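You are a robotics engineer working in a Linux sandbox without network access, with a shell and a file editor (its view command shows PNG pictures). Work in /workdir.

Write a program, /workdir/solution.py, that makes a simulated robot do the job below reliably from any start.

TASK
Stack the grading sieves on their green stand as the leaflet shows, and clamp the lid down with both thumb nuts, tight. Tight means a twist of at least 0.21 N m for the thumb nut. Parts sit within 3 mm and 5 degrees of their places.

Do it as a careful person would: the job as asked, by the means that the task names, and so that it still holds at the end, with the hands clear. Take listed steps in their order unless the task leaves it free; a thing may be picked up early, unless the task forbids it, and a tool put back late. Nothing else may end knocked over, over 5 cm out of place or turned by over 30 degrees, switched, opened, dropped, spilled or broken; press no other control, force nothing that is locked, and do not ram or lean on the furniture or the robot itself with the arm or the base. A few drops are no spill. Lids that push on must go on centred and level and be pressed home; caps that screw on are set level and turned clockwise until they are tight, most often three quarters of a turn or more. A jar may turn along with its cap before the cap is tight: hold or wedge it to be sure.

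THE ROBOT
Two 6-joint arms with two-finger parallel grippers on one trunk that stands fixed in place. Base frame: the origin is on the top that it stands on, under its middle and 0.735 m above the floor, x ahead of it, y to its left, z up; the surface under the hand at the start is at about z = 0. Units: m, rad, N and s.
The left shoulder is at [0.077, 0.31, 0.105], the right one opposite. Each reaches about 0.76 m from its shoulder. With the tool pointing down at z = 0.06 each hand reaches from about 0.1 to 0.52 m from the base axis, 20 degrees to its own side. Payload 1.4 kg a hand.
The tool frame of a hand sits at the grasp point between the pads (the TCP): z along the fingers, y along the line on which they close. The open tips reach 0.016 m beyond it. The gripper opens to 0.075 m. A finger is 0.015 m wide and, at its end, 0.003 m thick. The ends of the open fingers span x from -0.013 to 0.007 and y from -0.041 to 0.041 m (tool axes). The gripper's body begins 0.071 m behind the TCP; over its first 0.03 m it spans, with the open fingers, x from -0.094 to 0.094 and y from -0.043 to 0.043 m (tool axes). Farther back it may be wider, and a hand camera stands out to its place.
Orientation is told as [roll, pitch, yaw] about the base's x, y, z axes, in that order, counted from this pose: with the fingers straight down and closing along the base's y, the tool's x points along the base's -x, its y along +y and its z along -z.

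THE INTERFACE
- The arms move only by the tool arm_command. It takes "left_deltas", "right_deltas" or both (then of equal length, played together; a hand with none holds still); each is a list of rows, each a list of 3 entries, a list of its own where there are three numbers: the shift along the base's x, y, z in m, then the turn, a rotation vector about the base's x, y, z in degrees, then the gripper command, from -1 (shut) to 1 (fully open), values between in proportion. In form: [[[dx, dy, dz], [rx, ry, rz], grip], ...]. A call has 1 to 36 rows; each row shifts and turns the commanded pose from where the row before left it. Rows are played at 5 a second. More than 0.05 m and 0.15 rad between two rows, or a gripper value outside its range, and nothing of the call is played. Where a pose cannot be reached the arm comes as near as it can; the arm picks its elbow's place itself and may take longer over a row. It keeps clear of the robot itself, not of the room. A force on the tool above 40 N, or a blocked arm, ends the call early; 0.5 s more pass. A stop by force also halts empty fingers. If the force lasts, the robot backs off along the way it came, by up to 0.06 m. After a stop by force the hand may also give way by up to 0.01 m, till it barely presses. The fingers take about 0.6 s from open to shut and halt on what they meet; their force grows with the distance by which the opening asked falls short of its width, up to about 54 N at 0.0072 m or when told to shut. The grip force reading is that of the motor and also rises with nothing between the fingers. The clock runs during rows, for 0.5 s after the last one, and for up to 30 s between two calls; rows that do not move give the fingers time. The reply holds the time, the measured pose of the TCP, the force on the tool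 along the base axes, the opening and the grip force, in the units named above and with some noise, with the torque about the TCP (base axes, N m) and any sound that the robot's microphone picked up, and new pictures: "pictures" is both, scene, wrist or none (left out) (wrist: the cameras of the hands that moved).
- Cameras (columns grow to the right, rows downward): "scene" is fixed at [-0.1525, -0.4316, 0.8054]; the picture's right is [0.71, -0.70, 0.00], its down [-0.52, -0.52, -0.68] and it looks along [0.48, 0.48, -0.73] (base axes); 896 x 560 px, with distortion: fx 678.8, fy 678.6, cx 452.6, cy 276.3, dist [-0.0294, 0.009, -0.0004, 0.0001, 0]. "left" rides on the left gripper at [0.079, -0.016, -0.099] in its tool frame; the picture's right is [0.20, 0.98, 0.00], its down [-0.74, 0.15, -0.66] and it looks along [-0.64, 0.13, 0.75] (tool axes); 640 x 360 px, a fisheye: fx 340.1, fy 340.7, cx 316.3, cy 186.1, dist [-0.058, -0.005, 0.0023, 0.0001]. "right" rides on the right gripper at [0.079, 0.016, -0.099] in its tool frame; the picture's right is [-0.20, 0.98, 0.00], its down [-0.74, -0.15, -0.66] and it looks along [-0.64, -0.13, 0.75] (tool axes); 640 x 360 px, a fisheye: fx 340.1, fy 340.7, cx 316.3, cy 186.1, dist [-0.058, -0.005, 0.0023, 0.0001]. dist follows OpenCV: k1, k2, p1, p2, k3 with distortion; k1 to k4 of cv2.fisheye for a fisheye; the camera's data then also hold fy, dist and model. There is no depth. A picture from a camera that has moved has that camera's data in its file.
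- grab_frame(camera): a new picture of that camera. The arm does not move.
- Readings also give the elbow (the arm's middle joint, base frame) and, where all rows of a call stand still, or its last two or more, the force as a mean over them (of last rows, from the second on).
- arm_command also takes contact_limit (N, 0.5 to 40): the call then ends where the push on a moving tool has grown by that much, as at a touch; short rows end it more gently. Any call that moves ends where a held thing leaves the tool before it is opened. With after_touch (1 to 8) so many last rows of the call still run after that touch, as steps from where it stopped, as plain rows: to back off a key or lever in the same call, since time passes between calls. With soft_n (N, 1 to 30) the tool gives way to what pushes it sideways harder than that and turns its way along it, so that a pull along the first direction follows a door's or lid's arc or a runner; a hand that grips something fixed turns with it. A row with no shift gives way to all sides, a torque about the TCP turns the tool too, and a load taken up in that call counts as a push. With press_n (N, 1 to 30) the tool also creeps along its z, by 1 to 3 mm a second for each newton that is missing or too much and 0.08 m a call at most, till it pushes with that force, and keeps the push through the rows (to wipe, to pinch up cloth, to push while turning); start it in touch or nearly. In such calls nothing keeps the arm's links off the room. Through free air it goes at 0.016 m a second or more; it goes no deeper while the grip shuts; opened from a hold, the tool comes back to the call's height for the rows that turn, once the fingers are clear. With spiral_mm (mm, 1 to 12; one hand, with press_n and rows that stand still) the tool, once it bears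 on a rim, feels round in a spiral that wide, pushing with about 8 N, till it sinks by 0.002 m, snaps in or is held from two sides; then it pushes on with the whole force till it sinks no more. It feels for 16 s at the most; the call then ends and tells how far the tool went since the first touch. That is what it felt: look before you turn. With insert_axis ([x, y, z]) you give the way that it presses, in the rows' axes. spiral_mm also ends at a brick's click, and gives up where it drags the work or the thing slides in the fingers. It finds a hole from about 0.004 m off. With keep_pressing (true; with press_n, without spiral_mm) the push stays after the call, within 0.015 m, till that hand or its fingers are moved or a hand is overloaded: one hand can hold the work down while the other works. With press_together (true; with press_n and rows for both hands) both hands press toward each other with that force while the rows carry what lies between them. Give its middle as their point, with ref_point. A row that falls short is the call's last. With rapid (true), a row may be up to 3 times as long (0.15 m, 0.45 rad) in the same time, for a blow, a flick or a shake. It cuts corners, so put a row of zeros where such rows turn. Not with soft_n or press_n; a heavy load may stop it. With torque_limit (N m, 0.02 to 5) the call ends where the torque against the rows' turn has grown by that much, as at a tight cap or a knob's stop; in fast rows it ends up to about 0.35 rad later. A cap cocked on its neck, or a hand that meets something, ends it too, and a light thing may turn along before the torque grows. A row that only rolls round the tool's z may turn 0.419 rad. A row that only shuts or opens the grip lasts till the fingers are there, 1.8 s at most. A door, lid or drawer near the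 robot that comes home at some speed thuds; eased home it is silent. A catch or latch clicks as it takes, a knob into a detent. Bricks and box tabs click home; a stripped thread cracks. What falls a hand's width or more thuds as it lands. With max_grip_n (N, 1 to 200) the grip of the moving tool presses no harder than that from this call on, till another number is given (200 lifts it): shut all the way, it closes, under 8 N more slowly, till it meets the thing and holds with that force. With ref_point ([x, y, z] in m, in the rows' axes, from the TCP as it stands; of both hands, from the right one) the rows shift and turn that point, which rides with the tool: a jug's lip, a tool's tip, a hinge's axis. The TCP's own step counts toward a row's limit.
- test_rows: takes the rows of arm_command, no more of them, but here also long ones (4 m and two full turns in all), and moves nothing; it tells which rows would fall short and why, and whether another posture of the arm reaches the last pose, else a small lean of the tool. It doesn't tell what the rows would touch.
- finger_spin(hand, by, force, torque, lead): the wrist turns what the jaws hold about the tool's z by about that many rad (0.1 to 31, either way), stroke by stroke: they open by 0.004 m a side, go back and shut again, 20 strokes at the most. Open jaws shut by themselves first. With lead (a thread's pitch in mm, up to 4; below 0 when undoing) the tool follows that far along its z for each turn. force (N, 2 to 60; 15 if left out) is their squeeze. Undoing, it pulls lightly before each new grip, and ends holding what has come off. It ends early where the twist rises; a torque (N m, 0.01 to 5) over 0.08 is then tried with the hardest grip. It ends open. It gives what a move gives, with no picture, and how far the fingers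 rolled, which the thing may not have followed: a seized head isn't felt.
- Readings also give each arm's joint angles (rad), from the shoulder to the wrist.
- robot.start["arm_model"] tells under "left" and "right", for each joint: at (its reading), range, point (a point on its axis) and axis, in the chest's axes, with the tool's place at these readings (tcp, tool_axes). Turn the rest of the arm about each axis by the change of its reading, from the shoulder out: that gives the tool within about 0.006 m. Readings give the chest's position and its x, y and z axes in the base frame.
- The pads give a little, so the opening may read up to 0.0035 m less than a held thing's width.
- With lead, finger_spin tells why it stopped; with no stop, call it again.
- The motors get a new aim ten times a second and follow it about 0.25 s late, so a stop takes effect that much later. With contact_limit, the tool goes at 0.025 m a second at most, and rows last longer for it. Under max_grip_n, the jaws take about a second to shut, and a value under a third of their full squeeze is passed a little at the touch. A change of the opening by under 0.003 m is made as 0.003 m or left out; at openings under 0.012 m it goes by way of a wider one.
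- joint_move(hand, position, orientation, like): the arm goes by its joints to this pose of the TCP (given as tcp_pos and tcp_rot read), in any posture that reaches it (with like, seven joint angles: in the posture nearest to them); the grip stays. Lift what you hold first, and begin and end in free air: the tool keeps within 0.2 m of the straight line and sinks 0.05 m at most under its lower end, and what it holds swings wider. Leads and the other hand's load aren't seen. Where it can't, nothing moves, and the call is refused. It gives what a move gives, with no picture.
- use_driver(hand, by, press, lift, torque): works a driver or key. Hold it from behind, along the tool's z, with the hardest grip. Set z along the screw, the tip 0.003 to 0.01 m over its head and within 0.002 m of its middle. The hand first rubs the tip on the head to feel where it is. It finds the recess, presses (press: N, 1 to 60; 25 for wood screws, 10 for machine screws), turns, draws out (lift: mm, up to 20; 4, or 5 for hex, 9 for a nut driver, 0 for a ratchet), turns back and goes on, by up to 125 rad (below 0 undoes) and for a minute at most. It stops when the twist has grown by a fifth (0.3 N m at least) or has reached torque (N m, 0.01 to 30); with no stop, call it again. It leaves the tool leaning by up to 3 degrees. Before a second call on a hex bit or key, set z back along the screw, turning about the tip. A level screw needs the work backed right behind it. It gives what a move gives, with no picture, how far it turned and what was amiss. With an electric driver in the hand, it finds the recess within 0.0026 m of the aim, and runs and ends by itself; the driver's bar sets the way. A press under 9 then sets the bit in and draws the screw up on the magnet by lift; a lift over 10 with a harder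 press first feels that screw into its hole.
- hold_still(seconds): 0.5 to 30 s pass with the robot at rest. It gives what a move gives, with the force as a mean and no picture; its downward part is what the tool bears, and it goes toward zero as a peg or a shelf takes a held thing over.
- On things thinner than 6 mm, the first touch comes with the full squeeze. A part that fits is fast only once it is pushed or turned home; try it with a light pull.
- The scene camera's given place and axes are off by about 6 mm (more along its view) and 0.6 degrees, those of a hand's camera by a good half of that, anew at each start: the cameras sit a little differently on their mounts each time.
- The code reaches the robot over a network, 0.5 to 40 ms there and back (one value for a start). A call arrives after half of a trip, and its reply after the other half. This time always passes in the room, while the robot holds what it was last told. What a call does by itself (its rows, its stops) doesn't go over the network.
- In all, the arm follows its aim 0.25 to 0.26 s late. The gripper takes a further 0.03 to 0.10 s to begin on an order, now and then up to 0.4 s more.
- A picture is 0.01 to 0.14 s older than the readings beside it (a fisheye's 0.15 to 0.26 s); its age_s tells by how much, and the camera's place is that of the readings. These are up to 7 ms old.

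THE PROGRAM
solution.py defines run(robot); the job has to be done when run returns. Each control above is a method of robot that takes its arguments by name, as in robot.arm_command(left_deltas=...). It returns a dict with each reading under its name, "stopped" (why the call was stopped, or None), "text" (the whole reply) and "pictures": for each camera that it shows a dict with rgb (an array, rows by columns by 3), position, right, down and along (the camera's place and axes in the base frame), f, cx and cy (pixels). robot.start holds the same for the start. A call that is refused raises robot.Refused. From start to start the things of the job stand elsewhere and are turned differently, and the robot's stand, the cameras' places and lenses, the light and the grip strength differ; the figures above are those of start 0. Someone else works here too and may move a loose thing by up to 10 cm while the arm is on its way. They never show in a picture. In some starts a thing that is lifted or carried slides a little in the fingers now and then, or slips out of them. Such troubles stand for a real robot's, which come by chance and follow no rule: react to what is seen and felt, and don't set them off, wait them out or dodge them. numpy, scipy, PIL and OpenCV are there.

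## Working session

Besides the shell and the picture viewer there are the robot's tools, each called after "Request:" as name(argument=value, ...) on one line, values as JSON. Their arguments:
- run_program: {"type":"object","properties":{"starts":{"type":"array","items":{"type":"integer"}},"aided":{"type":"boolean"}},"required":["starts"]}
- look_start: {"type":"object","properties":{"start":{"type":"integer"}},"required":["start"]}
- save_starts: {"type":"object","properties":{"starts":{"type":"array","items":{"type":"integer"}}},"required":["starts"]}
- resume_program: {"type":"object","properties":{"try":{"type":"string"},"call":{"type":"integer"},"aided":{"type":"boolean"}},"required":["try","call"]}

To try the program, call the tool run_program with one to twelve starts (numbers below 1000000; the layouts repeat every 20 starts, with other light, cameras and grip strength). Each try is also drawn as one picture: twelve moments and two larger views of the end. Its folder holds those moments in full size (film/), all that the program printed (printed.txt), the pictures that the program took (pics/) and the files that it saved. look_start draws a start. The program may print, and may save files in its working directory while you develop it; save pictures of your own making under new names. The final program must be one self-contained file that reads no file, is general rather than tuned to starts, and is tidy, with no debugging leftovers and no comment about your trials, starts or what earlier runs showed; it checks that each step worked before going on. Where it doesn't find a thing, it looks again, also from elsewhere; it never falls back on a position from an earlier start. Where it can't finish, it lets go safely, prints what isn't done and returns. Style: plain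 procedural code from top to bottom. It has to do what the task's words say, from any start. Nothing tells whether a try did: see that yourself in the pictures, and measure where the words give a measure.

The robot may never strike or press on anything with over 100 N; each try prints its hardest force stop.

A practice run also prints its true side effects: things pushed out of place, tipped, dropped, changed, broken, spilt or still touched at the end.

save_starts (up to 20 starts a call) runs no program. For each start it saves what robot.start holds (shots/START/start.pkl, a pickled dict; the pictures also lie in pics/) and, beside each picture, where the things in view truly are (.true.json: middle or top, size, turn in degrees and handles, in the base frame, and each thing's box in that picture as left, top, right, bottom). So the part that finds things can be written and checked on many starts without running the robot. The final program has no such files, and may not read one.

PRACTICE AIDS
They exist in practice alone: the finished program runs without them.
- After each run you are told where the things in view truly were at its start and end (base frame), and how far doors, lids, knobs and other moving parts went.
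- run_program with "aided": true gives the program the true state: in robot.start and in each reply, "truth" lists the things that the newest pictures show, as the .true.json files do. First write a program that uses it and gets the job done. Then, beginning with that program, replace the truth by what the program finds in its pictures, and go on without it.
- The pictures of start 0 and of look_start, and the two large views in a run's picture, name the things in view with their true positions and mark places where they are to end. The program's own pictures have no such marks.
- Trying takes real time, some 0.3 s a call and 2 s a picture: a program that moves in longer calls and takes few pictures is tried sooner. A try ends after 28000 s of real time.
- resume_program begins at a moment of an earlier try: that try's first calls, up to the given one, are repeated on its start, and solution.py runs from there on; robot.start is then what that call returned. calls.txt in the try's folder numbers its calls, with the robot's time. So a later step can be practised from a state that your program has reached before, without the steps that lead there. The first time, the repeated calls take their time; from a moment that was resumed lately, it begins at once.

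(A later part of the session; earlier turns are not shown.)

```bash
cd /workdir/dev; cat p2_vision.py
```

```text
# ---------------------------------------------------------------- cameras

def camera(picture):
    """Lens, given pose and the features of a picture: log red/blue, log green/red and log brightness."""
    logs = np.log(cv2.GaussianBlur(picture["rgb"].astype(np.float32), (0, 0), 0.8) + 12)
    axes = np.array([picture["right"], picture["down"], picture["along"]], float).T
    return {"pose": (np.array(picture["position"], float), axes), "rgb": picture["rgb"],
            "f": np.array([picture["f"], picture.get("fy", picture["f"])]), "c": np.array([picture["cx"], picture["cy"]]),
            "dist": np.array(picture.get("dist", np.zeros(5)), float), "fisheye": picture.get("model") == "fisheye",
            "features": np.dstack([logs[..., 0] - logs[..., 2], logs[..., 1] - logs[..., 0], logs.mean(2)])}


def stretch(cam, t):
    k = cam["dist"]
    if cam["fisheye"]:
        return 1 + t * (k[0] + t * (k[1] + t * (k[2] + t * k[3])))
    return 1 + t * (k[0] + t * (k[1] + t * k[4]))


def project(cam, pose, P):
    X = (np.asarray(P, float) - pose[0]) @ pose[1]
    r = np.hypot(X[..., 0], X[..., 1]) + 1e-12
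    a = np.arctan2(r, X[..., 2])
    a = a if cam["fisheye"] else np.tan(np.minimum(a, 1.3))
    return X[..., :2] * (a * stretch(cam, np.minimum(a * a, 2.0)) / r)[..., None] * cam["f"] + cam["c"]


def rays(cam, pose, pixels):
    xy = (np.asarray(pixels, float) - cam["c"]) / cam["f"]
    a = r = np.linalg.norm(xy, axis=-1) + 1e-12
    for _ in range(8):
        a = r / stretch(cam, np.minimum(a * a, 2.0))
    a = a if cam["fisheye"] else np.arctan(a)
    return np.concatenate([xy * (np.sin(a) / r)[..., None], np.cos(a)[..., None]], -1) @ pose[1].T


def on_level(cam, pose, pixels, z):
    d = rays(cam, pose, pixels)
    return pose[0] + d * ((z - pose[0][2]) / np.minimum(d[..., 2], -1e-3))[..., None]


def sample(image, pixels, outside=0):
    g = np.asarray(pixels, np.float32)
    flat = g if g.ndim == 3 else g[None]
    values = cv2.remap(image, flat[..., 0], flat[..., 1], cv2.INTER_LINEAR, borderValue=(outside,) * 3)
    return values if g.ndim == 3 else values[0]


# ---------------------------------------------------------------- edge models
# An edge is an array with a row for each point: place (3), tangent (3), outward direction (3), the change of the
# features on going outward (3; zeros for any change), and the radius by which the edge is rounded (1).

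ANY, LIGHTER, DARKER = (0, 0, 0), (0, 0, 1), (0, 0, -1)
OFF_WOOD, OFF_GREEN, OFF_STEEL, OFF_BRASS = (-1, 0, 0), (0.3, -0.8, 0.1), (1, 0, 0), (-0.7, 0, 0.2)


def edge(P, T, out, change, rounding=0.0):
    rows = np.empty((len(P), 13))
    rows[:, :3], rows[:, 3:6], rows[:, 6:9], rows[:, 9:12], rows[:, 12] = P, T, out, change, rounding
    return rows


def line_edge(a, b, n, out, change, rounding=0.0):
    a, b = np.asarray(a, float), np.asarray(b, float)
    return edge(a + (b - a) * ((np.arange(n) + 0.5) / n)[:, None], unit(b - a), out, change, rounding)


def ring_edge(pose, height, radius, n, change, arc=(0, 2 * np.pi), rounding=0.0):
    a = arc[0] + (arc[1] - arc[0]) * (np.arange(n) + 0.5) / n
    c, s, (x, y, z) = np.cos(a)[:, None], np.sin(a)[:, None], pose[1].T
    return edge(pose[0] + z * height + (radius - rounding) * (c * x + s * y), c * y - s * x, c * x + s * y, change, rounding)


def facing(eye, pose):
    """The angle about a part's axis at which it faces the eye."""
    d = pose[1].T @ (eye - pose[0])
    return np.arctan2(d[1], d[0])


def flank_edges(eye, pose, low, high, radius, n, change):
    """Both sides of a cylinder's outline."""
    z = pose[1][:, 2]
    out = unit(np.cross(z, pose[0] - eye))
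    return np.vstack([line_edge(pose[0] + z * low, pose[0] + z * high, n, s * out, change, radius) for s in (1, -1)])


def slab_edges(eye, pose, half, low, high, spacing, change, rounding=0.0):
    """The outline of a flat box as seen from above."""
    edges = []
    for k in range(4):
        out, along = (pose[1] @ rz(k * np.pi / 2)).T[:2]
        middle = pose[0] + out * (half[k % 2] - rounding)
        middle = middle + pose[1][:, 2] * (low + rounding if (eye - middle) @ out > 0 else high - rounding)
        reach = along * (half[1 - k % 2] - 2 * rounding - 0.001)
        edges.append(line_edge(middle - reach, middle + reach, int(2 * half[1 - k % 2] / spacing + 0.37), out, change, rounding))
    return np.vstack(edges)


def finger_edges(gap):
    """The fingers' outlines in the tool's frame."""
    corners = np.array([[8.2, 1.7, 11], [8.2, 6.1, -13.8], [8.3, 21.1, -50], [-10.8, -1.0, 3.3], [-63.9, 2.4, -54.8]]) * 1e-3
    edges = []
    for s in (1, -1):
        P = (corners + [0, gap / 2, 0]) * [1, s, 1]
        edges += [line_edge(P[0], P[1], 12, [0, s, 0], LIGHTER), line_edge(P[1], P[2], 24, [0, s, 0], LIGHTER),
                  line_edge(P[3], P[4], 24, [0, -s, 0], LIGHTER)]
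    return np.vstack(edges)


def finger_mask(cam, mount, gap):
    """The pixels that the gripper covers."""
    mask = np.zeros(cam["rgb"].shape[:2], np.uint8)
    tip = [[8, 0, 16], [8, 3, 16], [0, 0, 16], [8, 6, -14], [8, 0, -14], [-26, 0, -14], [-24, 5, -14]]
    root = [[8, 6, -14], [8, 0, -14], [-26, 0, -14], [8, 22, -50], [8, 23, -64], [8, 2, -64], [-70, 2, -60], [-70, 23, -64]]
    hulls = [(np.array(h) * 1e-3 + [0, gap / 2, 0]) * [1, s, 1] for h in (tip, root) for s in (1, -1)]
    hulls.append(np.array([[0.008, y, z] for y in np.linspace(-0.05, 0.05, 5) for z in (-0.064, -0.085)]))
    for P in hulls:
        cv2.fillConvexPoly(mask, cv2.convexHull(np.round(project(cam, mount, P)).astype(np.int32)), 1)
    return np.maximum(cv2.dilate(mask, np.ones((7, 7))), lens_mask(cam))


def lens_mask(cam):
    """The dark corners of a fisheye picture."""
    v, u = np.indices(cam["rgb"].shape[:2])
    return (cam["fisheye"] & (np.hypot(u - cam["c"][0], v - cam["c"][1]) > 0.97 * cam["f"][0])).astype(np.uint8)


def hidden(eye, P, solids):
    """Which points lie behind one of the upright cylinders (place, radius, low, high)."""
    behind = np.zeros(len(P), bool)
    d = P - eye
    for centre, radius, low, high in solids:
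        e = eye[:2] - centre[:2]
        a, b = (d[:, :2] ** 2).sum(1) + 1e-12, d[:, :2] @ e
        root = b * b - a * (e @ e - radius ** 2)
        t0, t1 = [(-b + s * np.sqrt(np.maximum(root, 0))) / a for s in (-1, 1)]
        t0, t1 = np.maximum(t0, 0), np.minimum(t1, 1 - 0.003 / np.linalg.norm(d, axis=1))
        z0, z1 = eye[2] + d[:, 2] * t0, eye[2] + d[:, 2] * t1
        behind |= (root > 0) & (t0 < t1) & (np.maximum(z0, z1) > low) & (np.minimum(z0, z1) < high)
    return behind


# ---------------------------------------------------------------- fitting models to a picture

def edge_places(eye, rows):
    across = unit(np.cross(rows[:, 3:6], rows[:, :3] - eye))
    return rows[:, :3] + across * (rows[:, 12] * np.sign((across * rows[:, 6:9]).sum(1)))[:, None]


def edge_peaks(cam, mask, pixels, normals, change, reach):
    """Across each model point: the offsets searched, how much each looks like its edge, and the exact offsets."""
    steps = np.arange(-reach - 1, reach + 1.01, 0.5)
    grid = pixels[:, None] + steps[None, :, None] * normals[:, None]
    along = (normals[:, ::-1] * [1, -1])[:, None]
    profile = sum(sample(cam["features"], grid + a * along) for a in (-1.3, 0, 1.3)) / 3
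    slope = profile[:, 4:] - profile[:, :-4]
    steps, grid = steps[2:-2], grid[:, 2:-2]
    strength = np.where(change.any(1)[:, None], (slope * change[:, None]).sum(2), np.linalg.norm(slope * [1, 1, 0.7], axis=2))
    before, here, after = strength[:, :-2], strength[:, 1:-1], strength[:, 2:]
    found = (here > before) & (here >= after) & (here > 0.04) & (sample(mask, grid, 1)[:, 1:-1] == 0)
    exact = steps[1:-1] + np.where(found, 0.25 * (before - after) / np.minimum(before - 2 * here + after, -1e-9), 0)
    return steps[1:-1], found * np.minimum(here / 0.14, 1), exact


def coarse_search(steps, peaks, J, offset, cov, precision, reach):
    """The step of the parameters that puts most model points on edges, by random search that narrows down."""
    rng = np.random.default_rng(0)
    best, rows = np.zeros(J.shape[1]), np.arange(len(J))
    for blur in np.geomspace(max(reach / 6, 1.5), 1.2, 6):
        near = gaussian_filter1d(maximum_filter1d(peaks, int(2 * blur) | 1, axis=1), 1.4 * blur, axis=1)
        near[:, [0, -1]] = 0
        X = rng.multivariate_normal(best, cov, 1200)
        X[0] = best
        index = np.clip(np.round((X @ J.T - steps[0]) * 2).astype(int), 0, len(steps) - 1)
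        score = near[rows, index].sum(1) - (((X + offset) @ precision) * (X + offset)).sum(1)
        top = X[np.argsort(-score)[:40]]
        best, cov = top[:12].mean(0), 1.3 * np.cov(top.T).reshape(cov.shape)
    return best


def fit_edges(cam, model, mean, cov, mask, solids=(), start=None, search=True):
    """Finds x for which model(x) = (camera pose, {name: edge}) lies on the picture's edges.

    Returns x, its covariance, the picture's own evidence (normal equations about x), and for each name the
    number of points in view and the share of them that lie on an edge.
    """
    x, precision = np.array(mean if start is None else start, float), np.linalg.inv(cov)
    size = np.array(mask.shape[::-1])
    mask = cv2.copyMakeBorder(mask[3:-3, 3:-3], 3, 3, 3, 3, cv2.BORDER_CONSTANT, value=1)

    def pixels_at(x):
        pose, edges = model(x)
        return project(cam, pose, edge_places(pose[0], np.vstack(list(edges.values()))))

    for stage in range(0 if search else 2, 4):
        pose, edges = model(x)
        rows = np.vstack(list(edges.values()))
        names = np.concatenate([[name] * len(e) for name, e in edges.items()])
        P = edge_places(pose[0], rows)
        u = project(cam, pose, P)
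        normals = unit(project(cam, pose, P + 1e-4 * rows[:, 3:6]) - u)[:, ::-1] * [1, -1]
        normals *= np.sign(((project(cam, pose, P + 1e-4 * rows[:, 6:9]) - u) * normals).sum(1))[:, None]
        J = np.stack([((pixels_at(x + 1e-6 * e) - u) * normals).sum(1) / 1e-6 for e in np.eye(len(x))], 1)
        keep = (u > 2).all(1) & (u < size - 3).all(1) & ((P - pose[0]) @ pose[1][:, 2] > 0) & (np.abs(J).max(1) < 3e4)
        keep &= ~hidden(pose[0], P, solids)
        if stage >= 2:
            keep &= sample(mask, u, 1) == 0
        if keep.sum() < 8:
            return {"x": x, "cov": cov, "A": 0 * cov, "b": 0 * x, "seen": {name: (0, 0.0) for name in edges}}
        u, normals, J, rows, names = u[keep], normals[keep], J[keep], rows[keep], names[keep]
        spread = cov * (1.0, 0.1, 0, 0)[stage]
        reach = int(np.clip(3 * np.percentile(np.sqrt(((J @ spread) * J).sum(1)), 80), 5, 60))
        steps, peaks, exact = edge_peaks(cam, mask, u, normals, rows[:, 9:12], reach)
        step = coarse_search(steps, peaks, J, x - mean, spread, precision, reach) if reach > 5 else 0 * x
        for width in (2.5, 2, 1.5, 1.2, 1, 1):
            misses = exact - (J @ step)[:, None]
            pick = np.arange(len(u)), (peaks * np.exp(-0.5 * (misses / (1.3 * width)) ** 2)).argmax(1)
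            miss = misses[pick]
            weight = 0.7 * peaks[pick] / (1 + (miss / width) ** 2) ** 2
            A, b = (J * weight[:, None]).T @ J, (J * weight[:, None]).T @ miss
            last = np.linalg.solve(A + precision, b - precision @ (x + step - mean))
            step = step + last
        x = x + step
    hit = (peaks[pick] > 0) & (np.abs(miss) < 1.5)
    seen = {name: (int((names == name).sum()), float(hit[names == name].sum() / max((names == name).sum(), 1))) for name in edges}
    return {"x": x, "cov": np.linalg.inv(A + precision), "A": A, "b": b - A @ last, "seen": seen}


def find_mount(hand, cam):
    """The camera's pose in the tool's frame, from where it sees the open fingers."""
    s = SIDE[hand]
    along, right = unit(np.array([-0.6428, s * 0.1334, 0.7543])), np.array([s * 0.2032, 0.9791, 0])
    right = unit(right - along * (right @ along))
    drawn = np.array([0.079, -s * 0.0165, -0.0987]), np.array([right, np.cross(along, right), along]).T
    edges = {"fingers": finger_edges(opening(hand))}
    fit = fit_edges(cam, lambda x: (nudged(drawn, x), edges), np.zeros(6), np.diag([0.0035 ** 2] * 3 + [0.004 ** 2] * 3), lens_mask(cam))
    return nudged(drawn, fit["x"]), fit["seen"]["fingers"][1]


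# ---------------------------------------------------------------- models of the things
# A thing's pose has its origin in the middle of its foot; world["things"] holds those that are not in a hand.

def rod_foot(k, stand=None):
    stand = stand or world["stand"]
    return stand[0] + stand[1][:, 1] * ROD_OFFSET * k


def board_edges(eye, pose):
    return slab_edges(eye, pose, BOARD_HALF, 0, BOARD_TOP, 0.01, OFF_WOOD)


def stand_edges(eye, pose):
    edges = {"plate": slab_edges(eye, pose, PLATE_HALF, PLATE_LOW, PLATE_TOP, 0.005, OFF_GREEN, PLATE_ROUND)}
    a = facing(eye, pose)
    if not world["stack"]:
        edges["seat"] = np.vstack([ring_edge(pose, SEAT_TOP, SEAT_OUTER, 20, DARKER, (a - 1.1, a + 1.1)),
                                   ring_edge(pose, SEAT_TOP, SEAT_INNER, 20, LIGHTER, (a + 2, a + 4.3))])
    edges["rods"] = np.vstack([flank_edges(eye, (rod_foot(k, pose), pose[1]), 0.04, ROD_TOP - 0.003, ROD_RADIUS, 24, ANY) for k in (1, -1)])
    return edges


def thing_edges(eye, name, pose):
    a = facing(eye, pose)
    if name in ORDER:
        return ring_edge(pose, SIEVE_HEIGHT - 0.0007, RIM_RADIUS, 80, OFF_STEEL, rounding=0.0007)
    if name == "lid":
        holes = [ring_edge(shifted(pose, pose[1][:, 0] * ROD_OFFSET * k), BAR_TOP, HOLE_RADIUS, 14, ANY) for k in (1, -1)]
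        discs = [ring_edge(pose, LID_DISC, RIM_RADIUS, 30, ANY, (b + 0.35, b + np.pi - 0.35)) for b in (0, np.pi)]
        return np.vstack(holes + discs + [slab_edges(eye, pose, BAR_HALF, BAR_TOP, BAR_TOP, 0.004, ANY),
                                          ring_edge(pose, KNOB_TOP, KNOB_RADIUS, 12, LIGHTER, (a + 1.6, a + 4.7), 0.002),
                                          flank_edges(eye, pose, KNOB_TOP - 0.014, KNOB_TOP - 0.002, KNOB_RADIUS, 4, LIGHTER)])
    return nut_edges(eye, pose)


def nut_edges(eye, pose):
    a = facing(eye, pose)
    view = pose[1][:, 2] @ unit(eye - pose[0] - pose[1][:, 2] * NUT_HEIGHT / 2)
    near, far = (HUB_HEIGHT, NUT_HEIGHT) if view > 0 else (NUT_HEIGHT, HUB_HEIGHT)
    return np.vstack([ring_edge(pose, near, NUT_RADIUS, 24, OFF_BRASS, (a - 1.5, a + 1.5)),
                      ring_edge(pose, far, NUT_RADIUS, 24, OFF_BRASS, (a + 1.64, a + 4.64)),
                      flank_edges(eye, pose, HUB_HEIGHT, NUT_HEIGHT, NUT_RADIUS, 4, OFF_BRASS),
                      ring_edge(pose, NUT_HEIGHT if view > 0 else 0, BORE_RADIUS, 10, ANY)])


def solid_of(name, pose):
    """An upright cylinder that the thing fills."""
    if name in ORDER:
        return pose[0], RIM_RADIUS - 0.001, pose[0][2], pose[0][2] + SIEVE_HEIGHT - 0.003
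    if name == "lid":
        return pose[0], RIM_RADIUS - 0.002, pose[0][2], pose[0][2] + LID_DISC - 0.002
    return pose[0], NUT_RADIUS - 0.003, pose[0][2] + HUB_HEIGHT + 0.003, pose[0][2] + NUT_HEIGHT - 0.003


def look(hand, free=None, picture=None):
    """Takes a wrist picture and learns the hand's true pose from it.

    free gives things, lying or held, whose poses are found too: {name: six spreads of shift and turn}.
    Returns the fit; its "poses" are those things' poses. The caller decides whether to believe them.
    """
    cam = camera(picture or call("grab_frame", camera=hand)["pictures"][hand])
    free, mount, read, held = free or {}, state["mount"][hand], read_pose(hand), state["held"][hand]
    state["looks"] += 1
    error, error_cov = hand_error(hand, read)
    things = dict(world["things"])
    if held:
        things[held[0]] = compose(nudged(read, error), held[1])
    known = [name for name in things if name in free or name in world["sure"]]

    def poses_at(x):
        tool = nudged(read, x)
        poses = {name: compose(tool, held[1]) if held and name == held[0] else things[name] for name in known}
        for i, name in enumerate(free):
            poses[name] = nudged_thing(name, poses[name], x[6 + 6 * i:12 + 6 * i])
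        return compose(tool, mount), poses

    def model(x):
        eye, poses = poses_at(x)
        edges = {"board": board_edges(eye[0], world["board"]), **stand_edges(eye[0], world["stand"])}
        return eye, {**edges, **{name: thing_edges(eye[0], name, pose) for name, pose in poses.items()}}

    spreads = np.concatenate([np.zeros(6)] + [np.maximum(s, 1e-5) for s in free.values()])
    cov = np.diag(spreads ** 2)
    cov[:6, :6] = error_cov
    fit = fit_edges(cam, model, np.r_[error, 0 * spreads[6:]], cov, finger_mask(cam, mount, opening(hand)),
                    [solid_of(name, pose) for name, pose in things.items()])
    fit["eye"], fit["poses"] = poses_at(fit["x"])
    fit["cam"], fit["tool"], fit["model"] = cam, nudged(read, fit["x"]), model
    fixed = [fit["seen"][name] for name in fit["seen"] if name not in free]
    fit["located"] = sum(n * share for n, share in fixed) > max(20, 0.45 * sum(n for n, _ in fixed))
    if fit["located"]:
        A, b, extra = fit["A"], fit["b"], np.diag(1 / spreads[6:] ** 2)
        gain = A[:6, 6:] @ np.linalg.inv(A[6:, 6:] + extra)
        values, vectors = np.linalg.eigh(A[:6, :6] - gain @ A[6:, :6])
        roots = np.sqrt(np.maximum(values, 1e-3))
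        L = (vectors * roots).T
        pull = b[:6] - gain @ (b[6:] - extra @ fit["x"][6:])
        note_error(hand, error_basis(hand, read), L, L @ fit["x"][:6] + vectors.T @ pull / roots)
    return fit


def nudged_thing(name, pose, x):
    """A thing's pose nudged about the height at which it is gripped."""
    height = (SIEVE_HEIGHT if name in ORDER else KNOB_TOP - 0.01 if name == "lid" else 0.012) * UP
    return compose(nudged(compose(pose, (height, np.eye(3))), x), (-height, np.eye(3)))
```

```bash
cd /workdir/dev; cat p3_motion.py; cat dbg.py; cat e3.py; cat ol.py; cat mont.py
```

```text
# ---------------------------------------------------------------- clearance

def hand_balls(hand, gap, held):
    """Balls (x, y, z, radius in the tool's frame) that fill the gripper, its camera and what it holds."""
    finger = np.array([[4, 2, 12, 3], [2, 3, 4, 5], [-6, 2, 2, 4], [2, 4, -8, 6], [-14, 3, -9, 5], [0, 7, -22, 8], [-13, 6, -22, 8],
                       [-25, 4, -22, 6], [-2, 11, -38, 10], [-20, 10, -38, 10], [-38, 7, -38, 8], [-4, 13, -55, 12],
                       [-27, 13, -55, 12], [-50, 12, -55, 12], [-72, 12, -64, 13], [-84, 12, -74, 13]]) * 1e-3
    finger = finger + [0, gap / 2, 0, 0]
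    side = -SIDE[hand]
    body = [[x, y, -76, 13] for x in (-82, -56, -30, -4) for y in (-32, -11, 11, 32)]
    body += [[-44, 0, z, 32] for z in (-105, -135, -166)] + [[-80, 0, -105, 20]]
    body += [[86, 17 * side, -107, 20], [62, 13 * side, -112, 10], [42, 10 * side, -116, 10], [22, 7 * side, -120, 10], [2, 4 * side, -124, 10]]
    balls = [finger, finger * [1, -1, 1, 1], np.array(body) * 1e-3]
    if held:
        own = thing_balls(held[0])
        balls.append(np.c_[held[1][0] + own[:, :3] @ held[1][1].T, own[:, 3]])
    return np.vstack(balls)


def thing_balls(name):
    a = np.linspace(0, 2 * np.pi, 20, endpoint=False)
    ring = np.c_[np.cos(a), np.sin(a), 0 * a, 0 * a]
    if name in ORDER:
        return np.vstack([ring * (RIM_RADIUS - 0.008) + [0, 0, z, 0.008] for z in (0.008, 0.021, 0.034)])
    if name == "lid":
        bar = [[x * k, 0, 0.014, 0.011] for x in (0.058, 0.073) for k in (1, -1)]
        return np.vstack([ring * (RIM_RADIUS - 0.006) + [0, 0, 0.006, 0.006], bar, [[0, 0, 0.029, 0.014]]])
    return ring[::2] * 0.008 + [0, 0, 0.01, 0.008]


def arm_balls(hand, q):
    points = arm_chain(hand, q)[0]
    forearm = np.linspace(points[2] + 0.03 * UP, points[3], 6)
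    upper = np.linspace(points[1], points[2], 6)
    return np.c_[np.vstack([forearm, upper, points[4] + unit(at_height(points[3] - points[1], 0)) * 0.04]), np.full(13, 0.045)]


def cylinder_gap(P, centre, radius, top, wall=None):
    side, above = np.hypot(P[:, 0] - centre[0], P[:, 1] - centre[1]) - radius, P[:, 2] - top
    if wall:
        side = np.abs(side + wall) - wall
    return np.hypot(np.maximum(side, 0), np.maximum(above, 0)) + np.minimum(np.maximum(side, above), 0)


def box_gap(P, pose, half, top):
    local = (P - pose[0]) @ pose[1]
    d = np.c_[np.abs(local[:, :2]) - half, local[:, 2] - top]
    return np.linalg.norm(np.maximum(d, 0), axis=1) + np.minimum(d.max(1), 0)


def gaps(balls, skip=()):
    """How far each ball is from the nearest thing in the room, leaving out those named."""
    P = balls[:, :3]
    found = [P[:, 2] + ("ground" in skip), np.hypot(P[:, 0], P[:, 1]) - 0.07]
    if "ground" not in skip:
        found.append(box_gap(P, world["board"], BOARD_HALF, BOARD_TOP))
    if "plate" not in skip:
        found.append(box_gap(P, world["stand"], PLATE_HALF, SEAT_TOP))
    found += [cylinder_gap(P, rod_foot(k), ROD_RADIUS, ROD_TOP) for k in (1, -1) if k not in skip]
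    sheet = world["leaflet"]
    slope = ry(np.arctan2(LEAFLET_LEAN, LEAFLET_TOP))
    found.append(box_gap(P, compose(sheet, (slope[:, 0] * 0.1, slope)), (0.1, LEAFLET_HALF), np.hypot(LEAFLET_LEAN, LEAFLET_TOP)))
    for name, pose in world["things"].items():
        if name in skip:
            continue
        if name in ORDER:
            found.append(cylinder_gap(P, pose[0], RIM_RADIUS, pose[0][2] + SIEVE_HEIGHT))
        elif name == "lid":
            found += [cylinder_gap(P, pose[0], RIM_RADIUS, pose[0][2] + LID_DISC), box_gap(P, pose, BAR_HALF, BAR_TOP),
                      cylinder_gap(P, pose[0], KNOB_RADIUS, pose[0][2] + KNOB_TOP)]
        else:
            found.append(np.linalg.norm(P - pose[0] - pose[1][:, 2] * 0.011, axis=1) - 0.016)
    return np.min(found, 0) - balls[:, 3]


def placed(balls, pose):
    return np.c_[pose[0] + balls[:, :3] @ pose[1].T, balls[:, 3]]


def clearance(hand, poses, gap, held=None, skip=()):
    """For each true pose of the tool, how far the arm and its load stay from everything else."""
    own = hand_balls(hand, gap, held)
    balls = np.array([np.vstack([placed(own, pose), arm_balls(hand, joints_for(hand, pose))]) for pose in poses])
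    room = gaps(balls.reshape(-1, 4), skip).reshape(len(poses), -1).min(1)
    other = "right" if hand == "left" else "left"
    pose = read_pose(other)
    rest = np.vstack([placed(hand_balls(other, 0.075, state["held"][other])[10::4], pose), arm_balls(other, joints_for(other, pose))])
    apart = np.linalg.norm(balls[:, ::3, None, :3] - rest[:, :3], axis=3) - balls[:, ::3, None, 3] - rest[:, 3]
    return np.minimum(room, apart.min((1, 2)) - 0.02)


# ---------------------------------------------------------------- moving

def call(name, **arguments):
    reply = getattr(state["robot"], name)(**arguments)
    state["reading"].update({key: value for key, value in reply.items() if key.startswith(("left_", "right_"))})
    return reply


def play(hand, poses, gap=None, rest=0, **options):
    """Sends read poses as rows, then so many still rows. Returns why the arm stopped, or None."""
    if gap is not None:
        state["grip"][hand] = float(np.clip(gap / 0.0375 - 1, -1, 1))
    rows = []
    for pose in list(poses) + [poses[-1] if len(poses) else state["aim"][hand]] * rest:
        step = difference(pose, state["aim"][hand])
        parts = int(max(np.linalg.norm(step[:3]) / 0.045, np.linalg.norm(step[3:]) / 0.14)) + 1
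        rows += [[(step[:3] / parts).tolist(), np.degrees(step[3:] / parts).tolist(), state["grip"][hand]]] * parts
        state["aim"][hand] = pose
    for i in range(0, len(rows), 36):
        reply = call("arm_command", **{hand + "_deltas": rows[i:i + 36]}, **options)
        if reply["stopped"]:
            state["aim"][hand] = read_pose(hand)
            return reply["stopped"]
    return None


def set_gap(hand, gap, **options):
    return play(hand, [], gap, 1, **options)


def straight(a, b, step=0.012, turn=0.07):
    d = difference(b, a)
    n = int(max(np.linalg.norm(d[:3]) / step, np.linalg.norm(d[3:]) / turn)) + 1
    return [nudged(a, d * (i + 1) / n) for i in range(n)]


def slide(hand, pose, step=0.012, **options):
    """Moves in a straight line to a true pose."""
    return play(hand, straight(state["aim"][hand], as_read(hand, pose), step), **options)


def settle(hand, pose, within=0.0008, tries=5):
    """Corrects what friction leaves of the way to a true pose. Returns the distance that remains."""
    goal = as_read(hand, pose)
    for i in range(tries + 1):
        miss = difference(goal, read_pose(hand))
        if i == tries or (np.linalg.norm(miss[:3]) < within and np.linalg.norm(miss[3:]) < 8 * within):
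            return np.linalg.norm(miss[:3])
        aim = nudged(state["aim"][hand], 0.8 * miss)
        lead = difference(aim, goal)
        lead *= min(1, 0.012 / (np.linalg.norm(lead[:3]) + 1e-9), 0.05 / (np.linalg.norm(lead[3:]) + 1e-9))
        play(hand, [nudged(goal, lead)])


def joint_path(hand, corners, step=0.03, turn=0.11):
    """Read poses along straight lines in joint space, slower at the corners."""
    poses = []
    for a, b in zip(corners, corners[1:]):
        fine = [tool_pose(hand, a + (b - a) * t) for t in np.linspace(0, 1, 5)]
        moves = np.array([difference(p, q) for p, q in zip(fine, fine[1:])])
        n = int(4.8 * max(np.linalg.norm(moves[:, :3], axis=1).max() / step, np.linalg.norm(moves[:, 3:], axis=1).max() / turn)) + 1
        t = np.arange(1, n + 1) / n
        poses += [tool_pose(hand, a + (b - a) * s) for s in t - 0.4 * np.sin(2 * np.pi * t) / (2 * np.pi)]
    return poses


def find_route(hand, start, goal, gap):
    """Corners of a way in joint space that keeps clear of everything, or None."""
    held = state["held"][hand]
    ends = [tool_pose(hand, q) for q in (start, goal)]
    errors = [hand_error(hand, pose)[0] for pose in ends]
    error = np.mean([np.r_[e[:3], pose[1].T @ e[3:]] for e, pose in zip(errors, ends)], 0)

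    def room(qs):
        poses = [tool_pose(hand, q) for q in qs]
        return poses, clearance(hand, [(p + error[:3], R @ rot(error[3:])) for p, R in poses], gap, held)

    end_room = room([start, goal])[1]

    def passable(a, b):
        n = int(np.abs((b - a) * [1, 1, 1, 0.6, 0.5, 0.4]).sum() / 0.04) + 2
        poses, found = room([a + (b - a) * t for t in np.linspace(0, 1, n)])
        wanted = np.min([[0.022] * n] + [[r - 0.003 + 0.15 * np.linalg.norm(p - end[0]) for p, _ in poses] for r, end in zip(end_room, ends)], 0)
        return (found >= wanted).all()

    if passable(start, goal):
        return [start, goal]
    rng = np.random.default_rng(0)
    reached = [[[start]], [[goal]]]
    for i in range(500):
        mine, theirs = reached[i % 2], reached[1 - i % 2]
        way = mine[0] if i < 60 or rng.random() < 0.4 else mine[rng.integers(len(mine))]
        q = way[-1] + (theirs[0][0] - way[-1]) * rng.random() * rng.choice([0, 0.5, 1])
        q = q + rng.normal(size=6) * [0.1, 0.1, 0.1, 0.15, 0.08, 0.15] + np.array([0, -0.45, 0, 0.1, 0, 0]) * rng.random()
        q[2] -= 0.4 * rng.random()
        q = np.clip(q, Q_LOW + 0.03, Q_HIGH - 0.03)
        if room([q])[1][0] < 0.022 or not passable(way[-1], q):
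            continue
        mine.append(way + [q])
        for other in [theirs[0]] + sorted(theirs[1:], key=lambda w: np.abs(w[-1] - q).sum())[:2]:
            if passable(q, other[-1]):
                route = mine[-1] + other[::-1]
                return route[::-1] if i % 2 else route
    return None


def travel(hand, pose, gap=None):
    """Goes round all obstacles to a true pose."""
    start = np.clip(joints_for(hand, state["aim"][hand]), Q_LOW, Q_HIGH)
    goal = joints_for(hand, as_read(hand, pose))
    route = joint_room(goal) > -0.05 and find_route(hand, start, np.clip(goal, Q_LOW + 0.005, Q_HIGH - 0.005), max(opening(hand), gap or 0))
    if not route:
        raise GiveUp(f"the {hand} arm has no free way to {np.round(pose[0], 3)}")
    return play(hand, joint_path(hand, route), gap)


def reachable(hand, pose, room=0.04):
    return joint_room(joints_for(hand, as_read(hand, pose))) > room


def begin(robot):
    state.update(robot=robot, reading=dict(robot.start), looks=0, errors={hand: [] for hand in SIDE}, solved={},
                 held={hand: None for hand in SIDE}, grip={hand: 1.0 for hand in SIDE}, mount={})
    state["aim"] = {hand: read_pose(hand) for hand in SIDE}
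    world.clear()
    world.update(things={}, sure=set(), stack=[])


import pickle, copy, traceback, time
np.set_printoptions(precision=4, suppress=True, linewidth=200)
LOG = []
_call, _look = call, look
def call(name, **kw):
    r = _call(name, **kw)
    state['ncall'] = state.get('ncall', 0) + (name != 'grab_frame')
    if r.get('truth'): state['truth'] = {**state.get('truth', {}), **{t['name'] + ('' if t['name'] != 'thumb nut' else str(i)): t for i, t in enumerate(r['truth'])}}; state['truth_now'] = r['truth']
    if r.get('pictures'): state['pic'] = r['pictures']
    if r.get('stopped'): print('   STOP', name, r['stopped'])
    for l in r.get('text', '').split('\n'):
        if 'sound' in l or 'hear' in l: print('   SOUND', state['ncall'], l)
    if 't' in r: state['t'] = r['t']
    state['reply'] = r
    return r
def snapshot():
    return copy.deepcopy(({k: v for k, v in state.items() if k not in ('robot', 'reading', 'pic', 'reply', 'truth', 'truth_now', 'scene')}, {k: v for k, v in state['reading'].items() if k.startswith(('left_', 'right_'))}, world))
def overlay(cam, pose, edges, scale=1.5):
    im = cv2.resize(((cam['rgb'][..., ::-1] / 255.) ** .75 * 255).astype(np.uint8), None, fx=scale, fy=scale, interpolation=cv2.INTER_CUBIC)
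    for e in edges.values():
        for u in project(cam, pose, edge_places(pose[0], e)):
            if np.abs(u).max() < 3000: cv2.circle(im, tuple(np.round(((u + .5) * scale - .5) * 16).astype(int)), 10, (0, 255, 0), -1, cv2.LINE_AA, 4)
    return im
def look(hand, free=None, picture=None, **kw):
    picture = picture or call('grab_frame', camera=hand)['pictures'][hand]
    snap = snapshot(); before = true_pose(hand)
    fit = _look(hand, free, picture, **kw)
    n = len(LOG)
    LOG.append(dict(hand=hand, free=free, kw=kw, pic={**picture, 'rgb': cv2.imencode('.png', picture['rgb'])[1]}, snap=snap, truth=state.get('truth_now'), x=fit['x'], poses=fit['poses'], tool=fit['tool'], seen=fit['seen'], ncall=state.get('ncall')))
    d = difference(fit['tool'], before)
    print(f"   look{n} c{state.get('ncall')} {hand[0]} {'ok' if fit['located'] else 'LOST'} d", np.round(d[:3] * 1e3, 1), np.round(np.degrees(d[3:]), 1), 'sd', np.round(np.sqrt(np.diag(fit['cov'])[:3]) * 1e3, 1), ' '.join(f'{k}:{a}/{b:.2f}' for k, (a, b) in fit['seen'].items() if a), *[f"| {k} {np.round(fit['poses'][k][0] * 1e3, 1)} tilt {tilt_of(fit['poses'][k][1]):.1f}" for k in free or {}])
    cv2.imwrite(f'look{n:03d}.jpg', overlay(fit['cam'], *fit['model'](fit['x'])), [1, 88])
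    return fit
def show(hand, tag=''):
    r = state['reading']; p, R = true_pose(hand); d = difference(read_pose(hand), state['aim'][hand])
    print(tag, 'c%s' % state.get('ncall'), 'p', np.round(p * 1e3, 1), 'lag', np.round(d[:3] * 1e3, 1), np.round(np.degrees(d[3:]), 1), 'F', r[hand + '_contact_force'], 'T', r[hand + '_wrist_torque'], 'open', r[hand + '_opening'], r[hand + '_finger_force'])
NAMES = {'catch pan': 'pan', 'fine sieve': 'fine', 'medium sieve': 'medium', 'coarse sieve': 'coarse', 'clamp lid': 'lid'}
def world_from_truth(truth):
    n = 0
    for t in truth:
        c, a = np.array(t['centre']), np.radians(t['yaw'])
        if t['name'] in NAMES: world['things'][NAMES[t['name']]] = (at_height(c, t['foot_top_z'][0]), rz(a))
        elif t['name'] == 'thumb nut': world['things'][f'nut{n}'] = (at_height(c, t['foot_top_z'][0]), np.eye(3)); n += 1
        elif t['name'] == 'sieve leaflet': world['leaflet'] = (at_height(c, 0) - [.0965, 0, 0], rz(a + np.pi / 2))
        else: world['stand' if 'stand' in t['name'] else 'board'] = (at_height(c, 0), rz(a + np.pi / 2))
def tell(*names):
    r = call('grab_frame', camera='scene')
    for t in r.get('truth', []):
        if any(n in t['name'] for n in names): print('   TRUE', t['name'], t['centre'], 'yaw', t['yaw'], 'tilt', t['tilt'], t['foot_top_z'])
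def save():
    pickle.dump(LOG, open('log.pkl', 'wb'))

def stack_try(h, name, yaw_pick, yaw_place, lean, side, depth=0.004):
    T = world['things'][name]
    def grasp(foot, yaw):
        R = tool_rot(yaw, lean)
        return foot + UP * (SIEVE_HEIGHT - depth) - side * WALL_RADIUS * R[:, 1], R
    g = grasp(T[0], yaw_pick)
    travel(h, shifted(g, UP * .05), .04)
    f = look(h, {name: [.004, .004, 0, 0, 0, 0]}); T = world['things'][name] = f['poses'][name]
    g = grasp(T[0], yaw_pick)
    slide(h, shifted(g, UP * .025)); slide(h, g); settle(h, g); show(h, 'at grasp')
    f = look(h, {name: [.002, .002, 0, 0, 0, 0]})
    set_gap(h, 0); show(h, 'shut'); tell(name)
    state['held'][h] = (name, compose(invert(true_pose(h)), world['things'].pop(name)))
    slide(h, shifted(g, UP * .05)); show(h, 'lifted')
    def relook():
        f = look(h, {name: [.003, .003, .003, .06, .06, 0]}); state['held'][h] = (name, compose(invert(f['tool']), f['poses'][name]))
    relook(); tell(name)
    n = len(world['stack']); seat = at_height(world['stand'][0], PLATE_TOP + n * SIEVE_PITCH)
    def goal(up):
        R = tool_rot(yaw_place, lean); ax = R @ state['held'][h][1][1][:, 2]
        R = rot(np.cross(ax, UP)) @ R
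        return seat + UP * up - R @ state['held'][h][1][0], R
    travel(h, goal(.03)); relook()
    slide(h, goal(.012)); settle(h, goal(.012)); relook(); settle(h, goal(.012)); show(h, 'hover'); tell(name)
    for up in (.008, .004, 0, -.004):
        play(h, [shifted(state['aim'][h], -UP * .004)], rest=2); show(h, up)
    relook(); tell(name)
    set_gap(h, .02); state['held'][h] = None
    world['things'][name] = (seat, np.eye(3)); world['stack'].append(name)
    p, R = true_pose(h)
    slide(h, (p + UP * .03, R)); look(h, {name: [.002, .002, .003, .03, .03, 0]}); tell(name, 'stand')

def run(robot):
    begin(robot); world_from_truth(robot.start['truth'])
    try:
        for h in SIDE:
            state['mount'][h], q = find_mount(h, camera(robot.start['pictures'][h])); print(h, state['mount'][h][0], q)
        h = 'left'
        travel(h, (np.array([.26, .27, .2]), tool_rot(-40, 12))); look(h)
        travel(h, (np.array([.27, .14, .13]), tool_rot(-20, 3))); look(h)
        stack_try(h, 'pan', -105, -105, 15, -1)
        stack_try(h, 'fine', -20, -105, 15, -1)
    except Exception: traceback.print_exc(file=__import__('sys').stdout)
    save()
import sys,json,glob,os
for f in ('p1_head','p2_vision','p3_motion'): exec(open(f'/workdir/dev/{f}.py').read())
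for f in ('p4_survey','p5_task'):
    if os.path.exists(f'/workdir/dev/{f}.py'): exec(open(f'/workdir/dev/{f}.py').read())
raw_look=look
exec(open('/workdir/dev/dbg.py').read())
from mont import mont
def loadpic(f):
    p=json.load(open(f[:-4]+'.json')); p['rgb']=cv2.imread(f)[...,::-1].copy(); return p
def loadlog(d):
    L=pickle.load(open(d+'/log.pkl','rb'))
    for e in L: e['pic']['rgb']=cv2.imdecode(e['pic']['rgb'],1)
    return L
def restore(e):
    s,r,w=copy.deepcopy(e['snap']);state.clear();state.update(s);state['reading']=r;world.clear();world.update(w)
def rundir(n): return glob.glob(f'/workdir/runs/{int(n):03d}_*')[0]
import sys,cv2,numpy as np,glob
def mont(ims,cols,out,scale=1,gamma=.7,labels=None):
    ims=[cv2.resize(((i/255.)**gamma*255).astype(np.uint8),None,fx=scale,fy=scale,interpolation=cv2.INTER_AREA if scale<1 else cv2.INTER_CUBIC) for i in ims]
    h=max(i.shape[0] for i in ims);w=max(i.shape[1] for i in ims)
    M=np.zeros((h*((len(ims)+cols-1)//cols),w*cols,3),np.uint8)
    for k,i in enumerate(ims):
        if labels: cv2.putText(i,str(labels[k]),(3,14),0,.5,(0,255,255),1)
        M[k//cols*h:k//cols*h+i.shape[0],k%cols*w:k%cols*w+i.shape[1]]=i
    cv2.imwrite(out,M)
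if __name__=='__main__':
    f=sys.argv[3:]
    mont([cv2.imread(x) for x in f],int(sys.argv[1]),'/workdir/pics/m.png',float(sys.argv[2]),labels=[x.split('/')[-1][:-4] for x in f])
```

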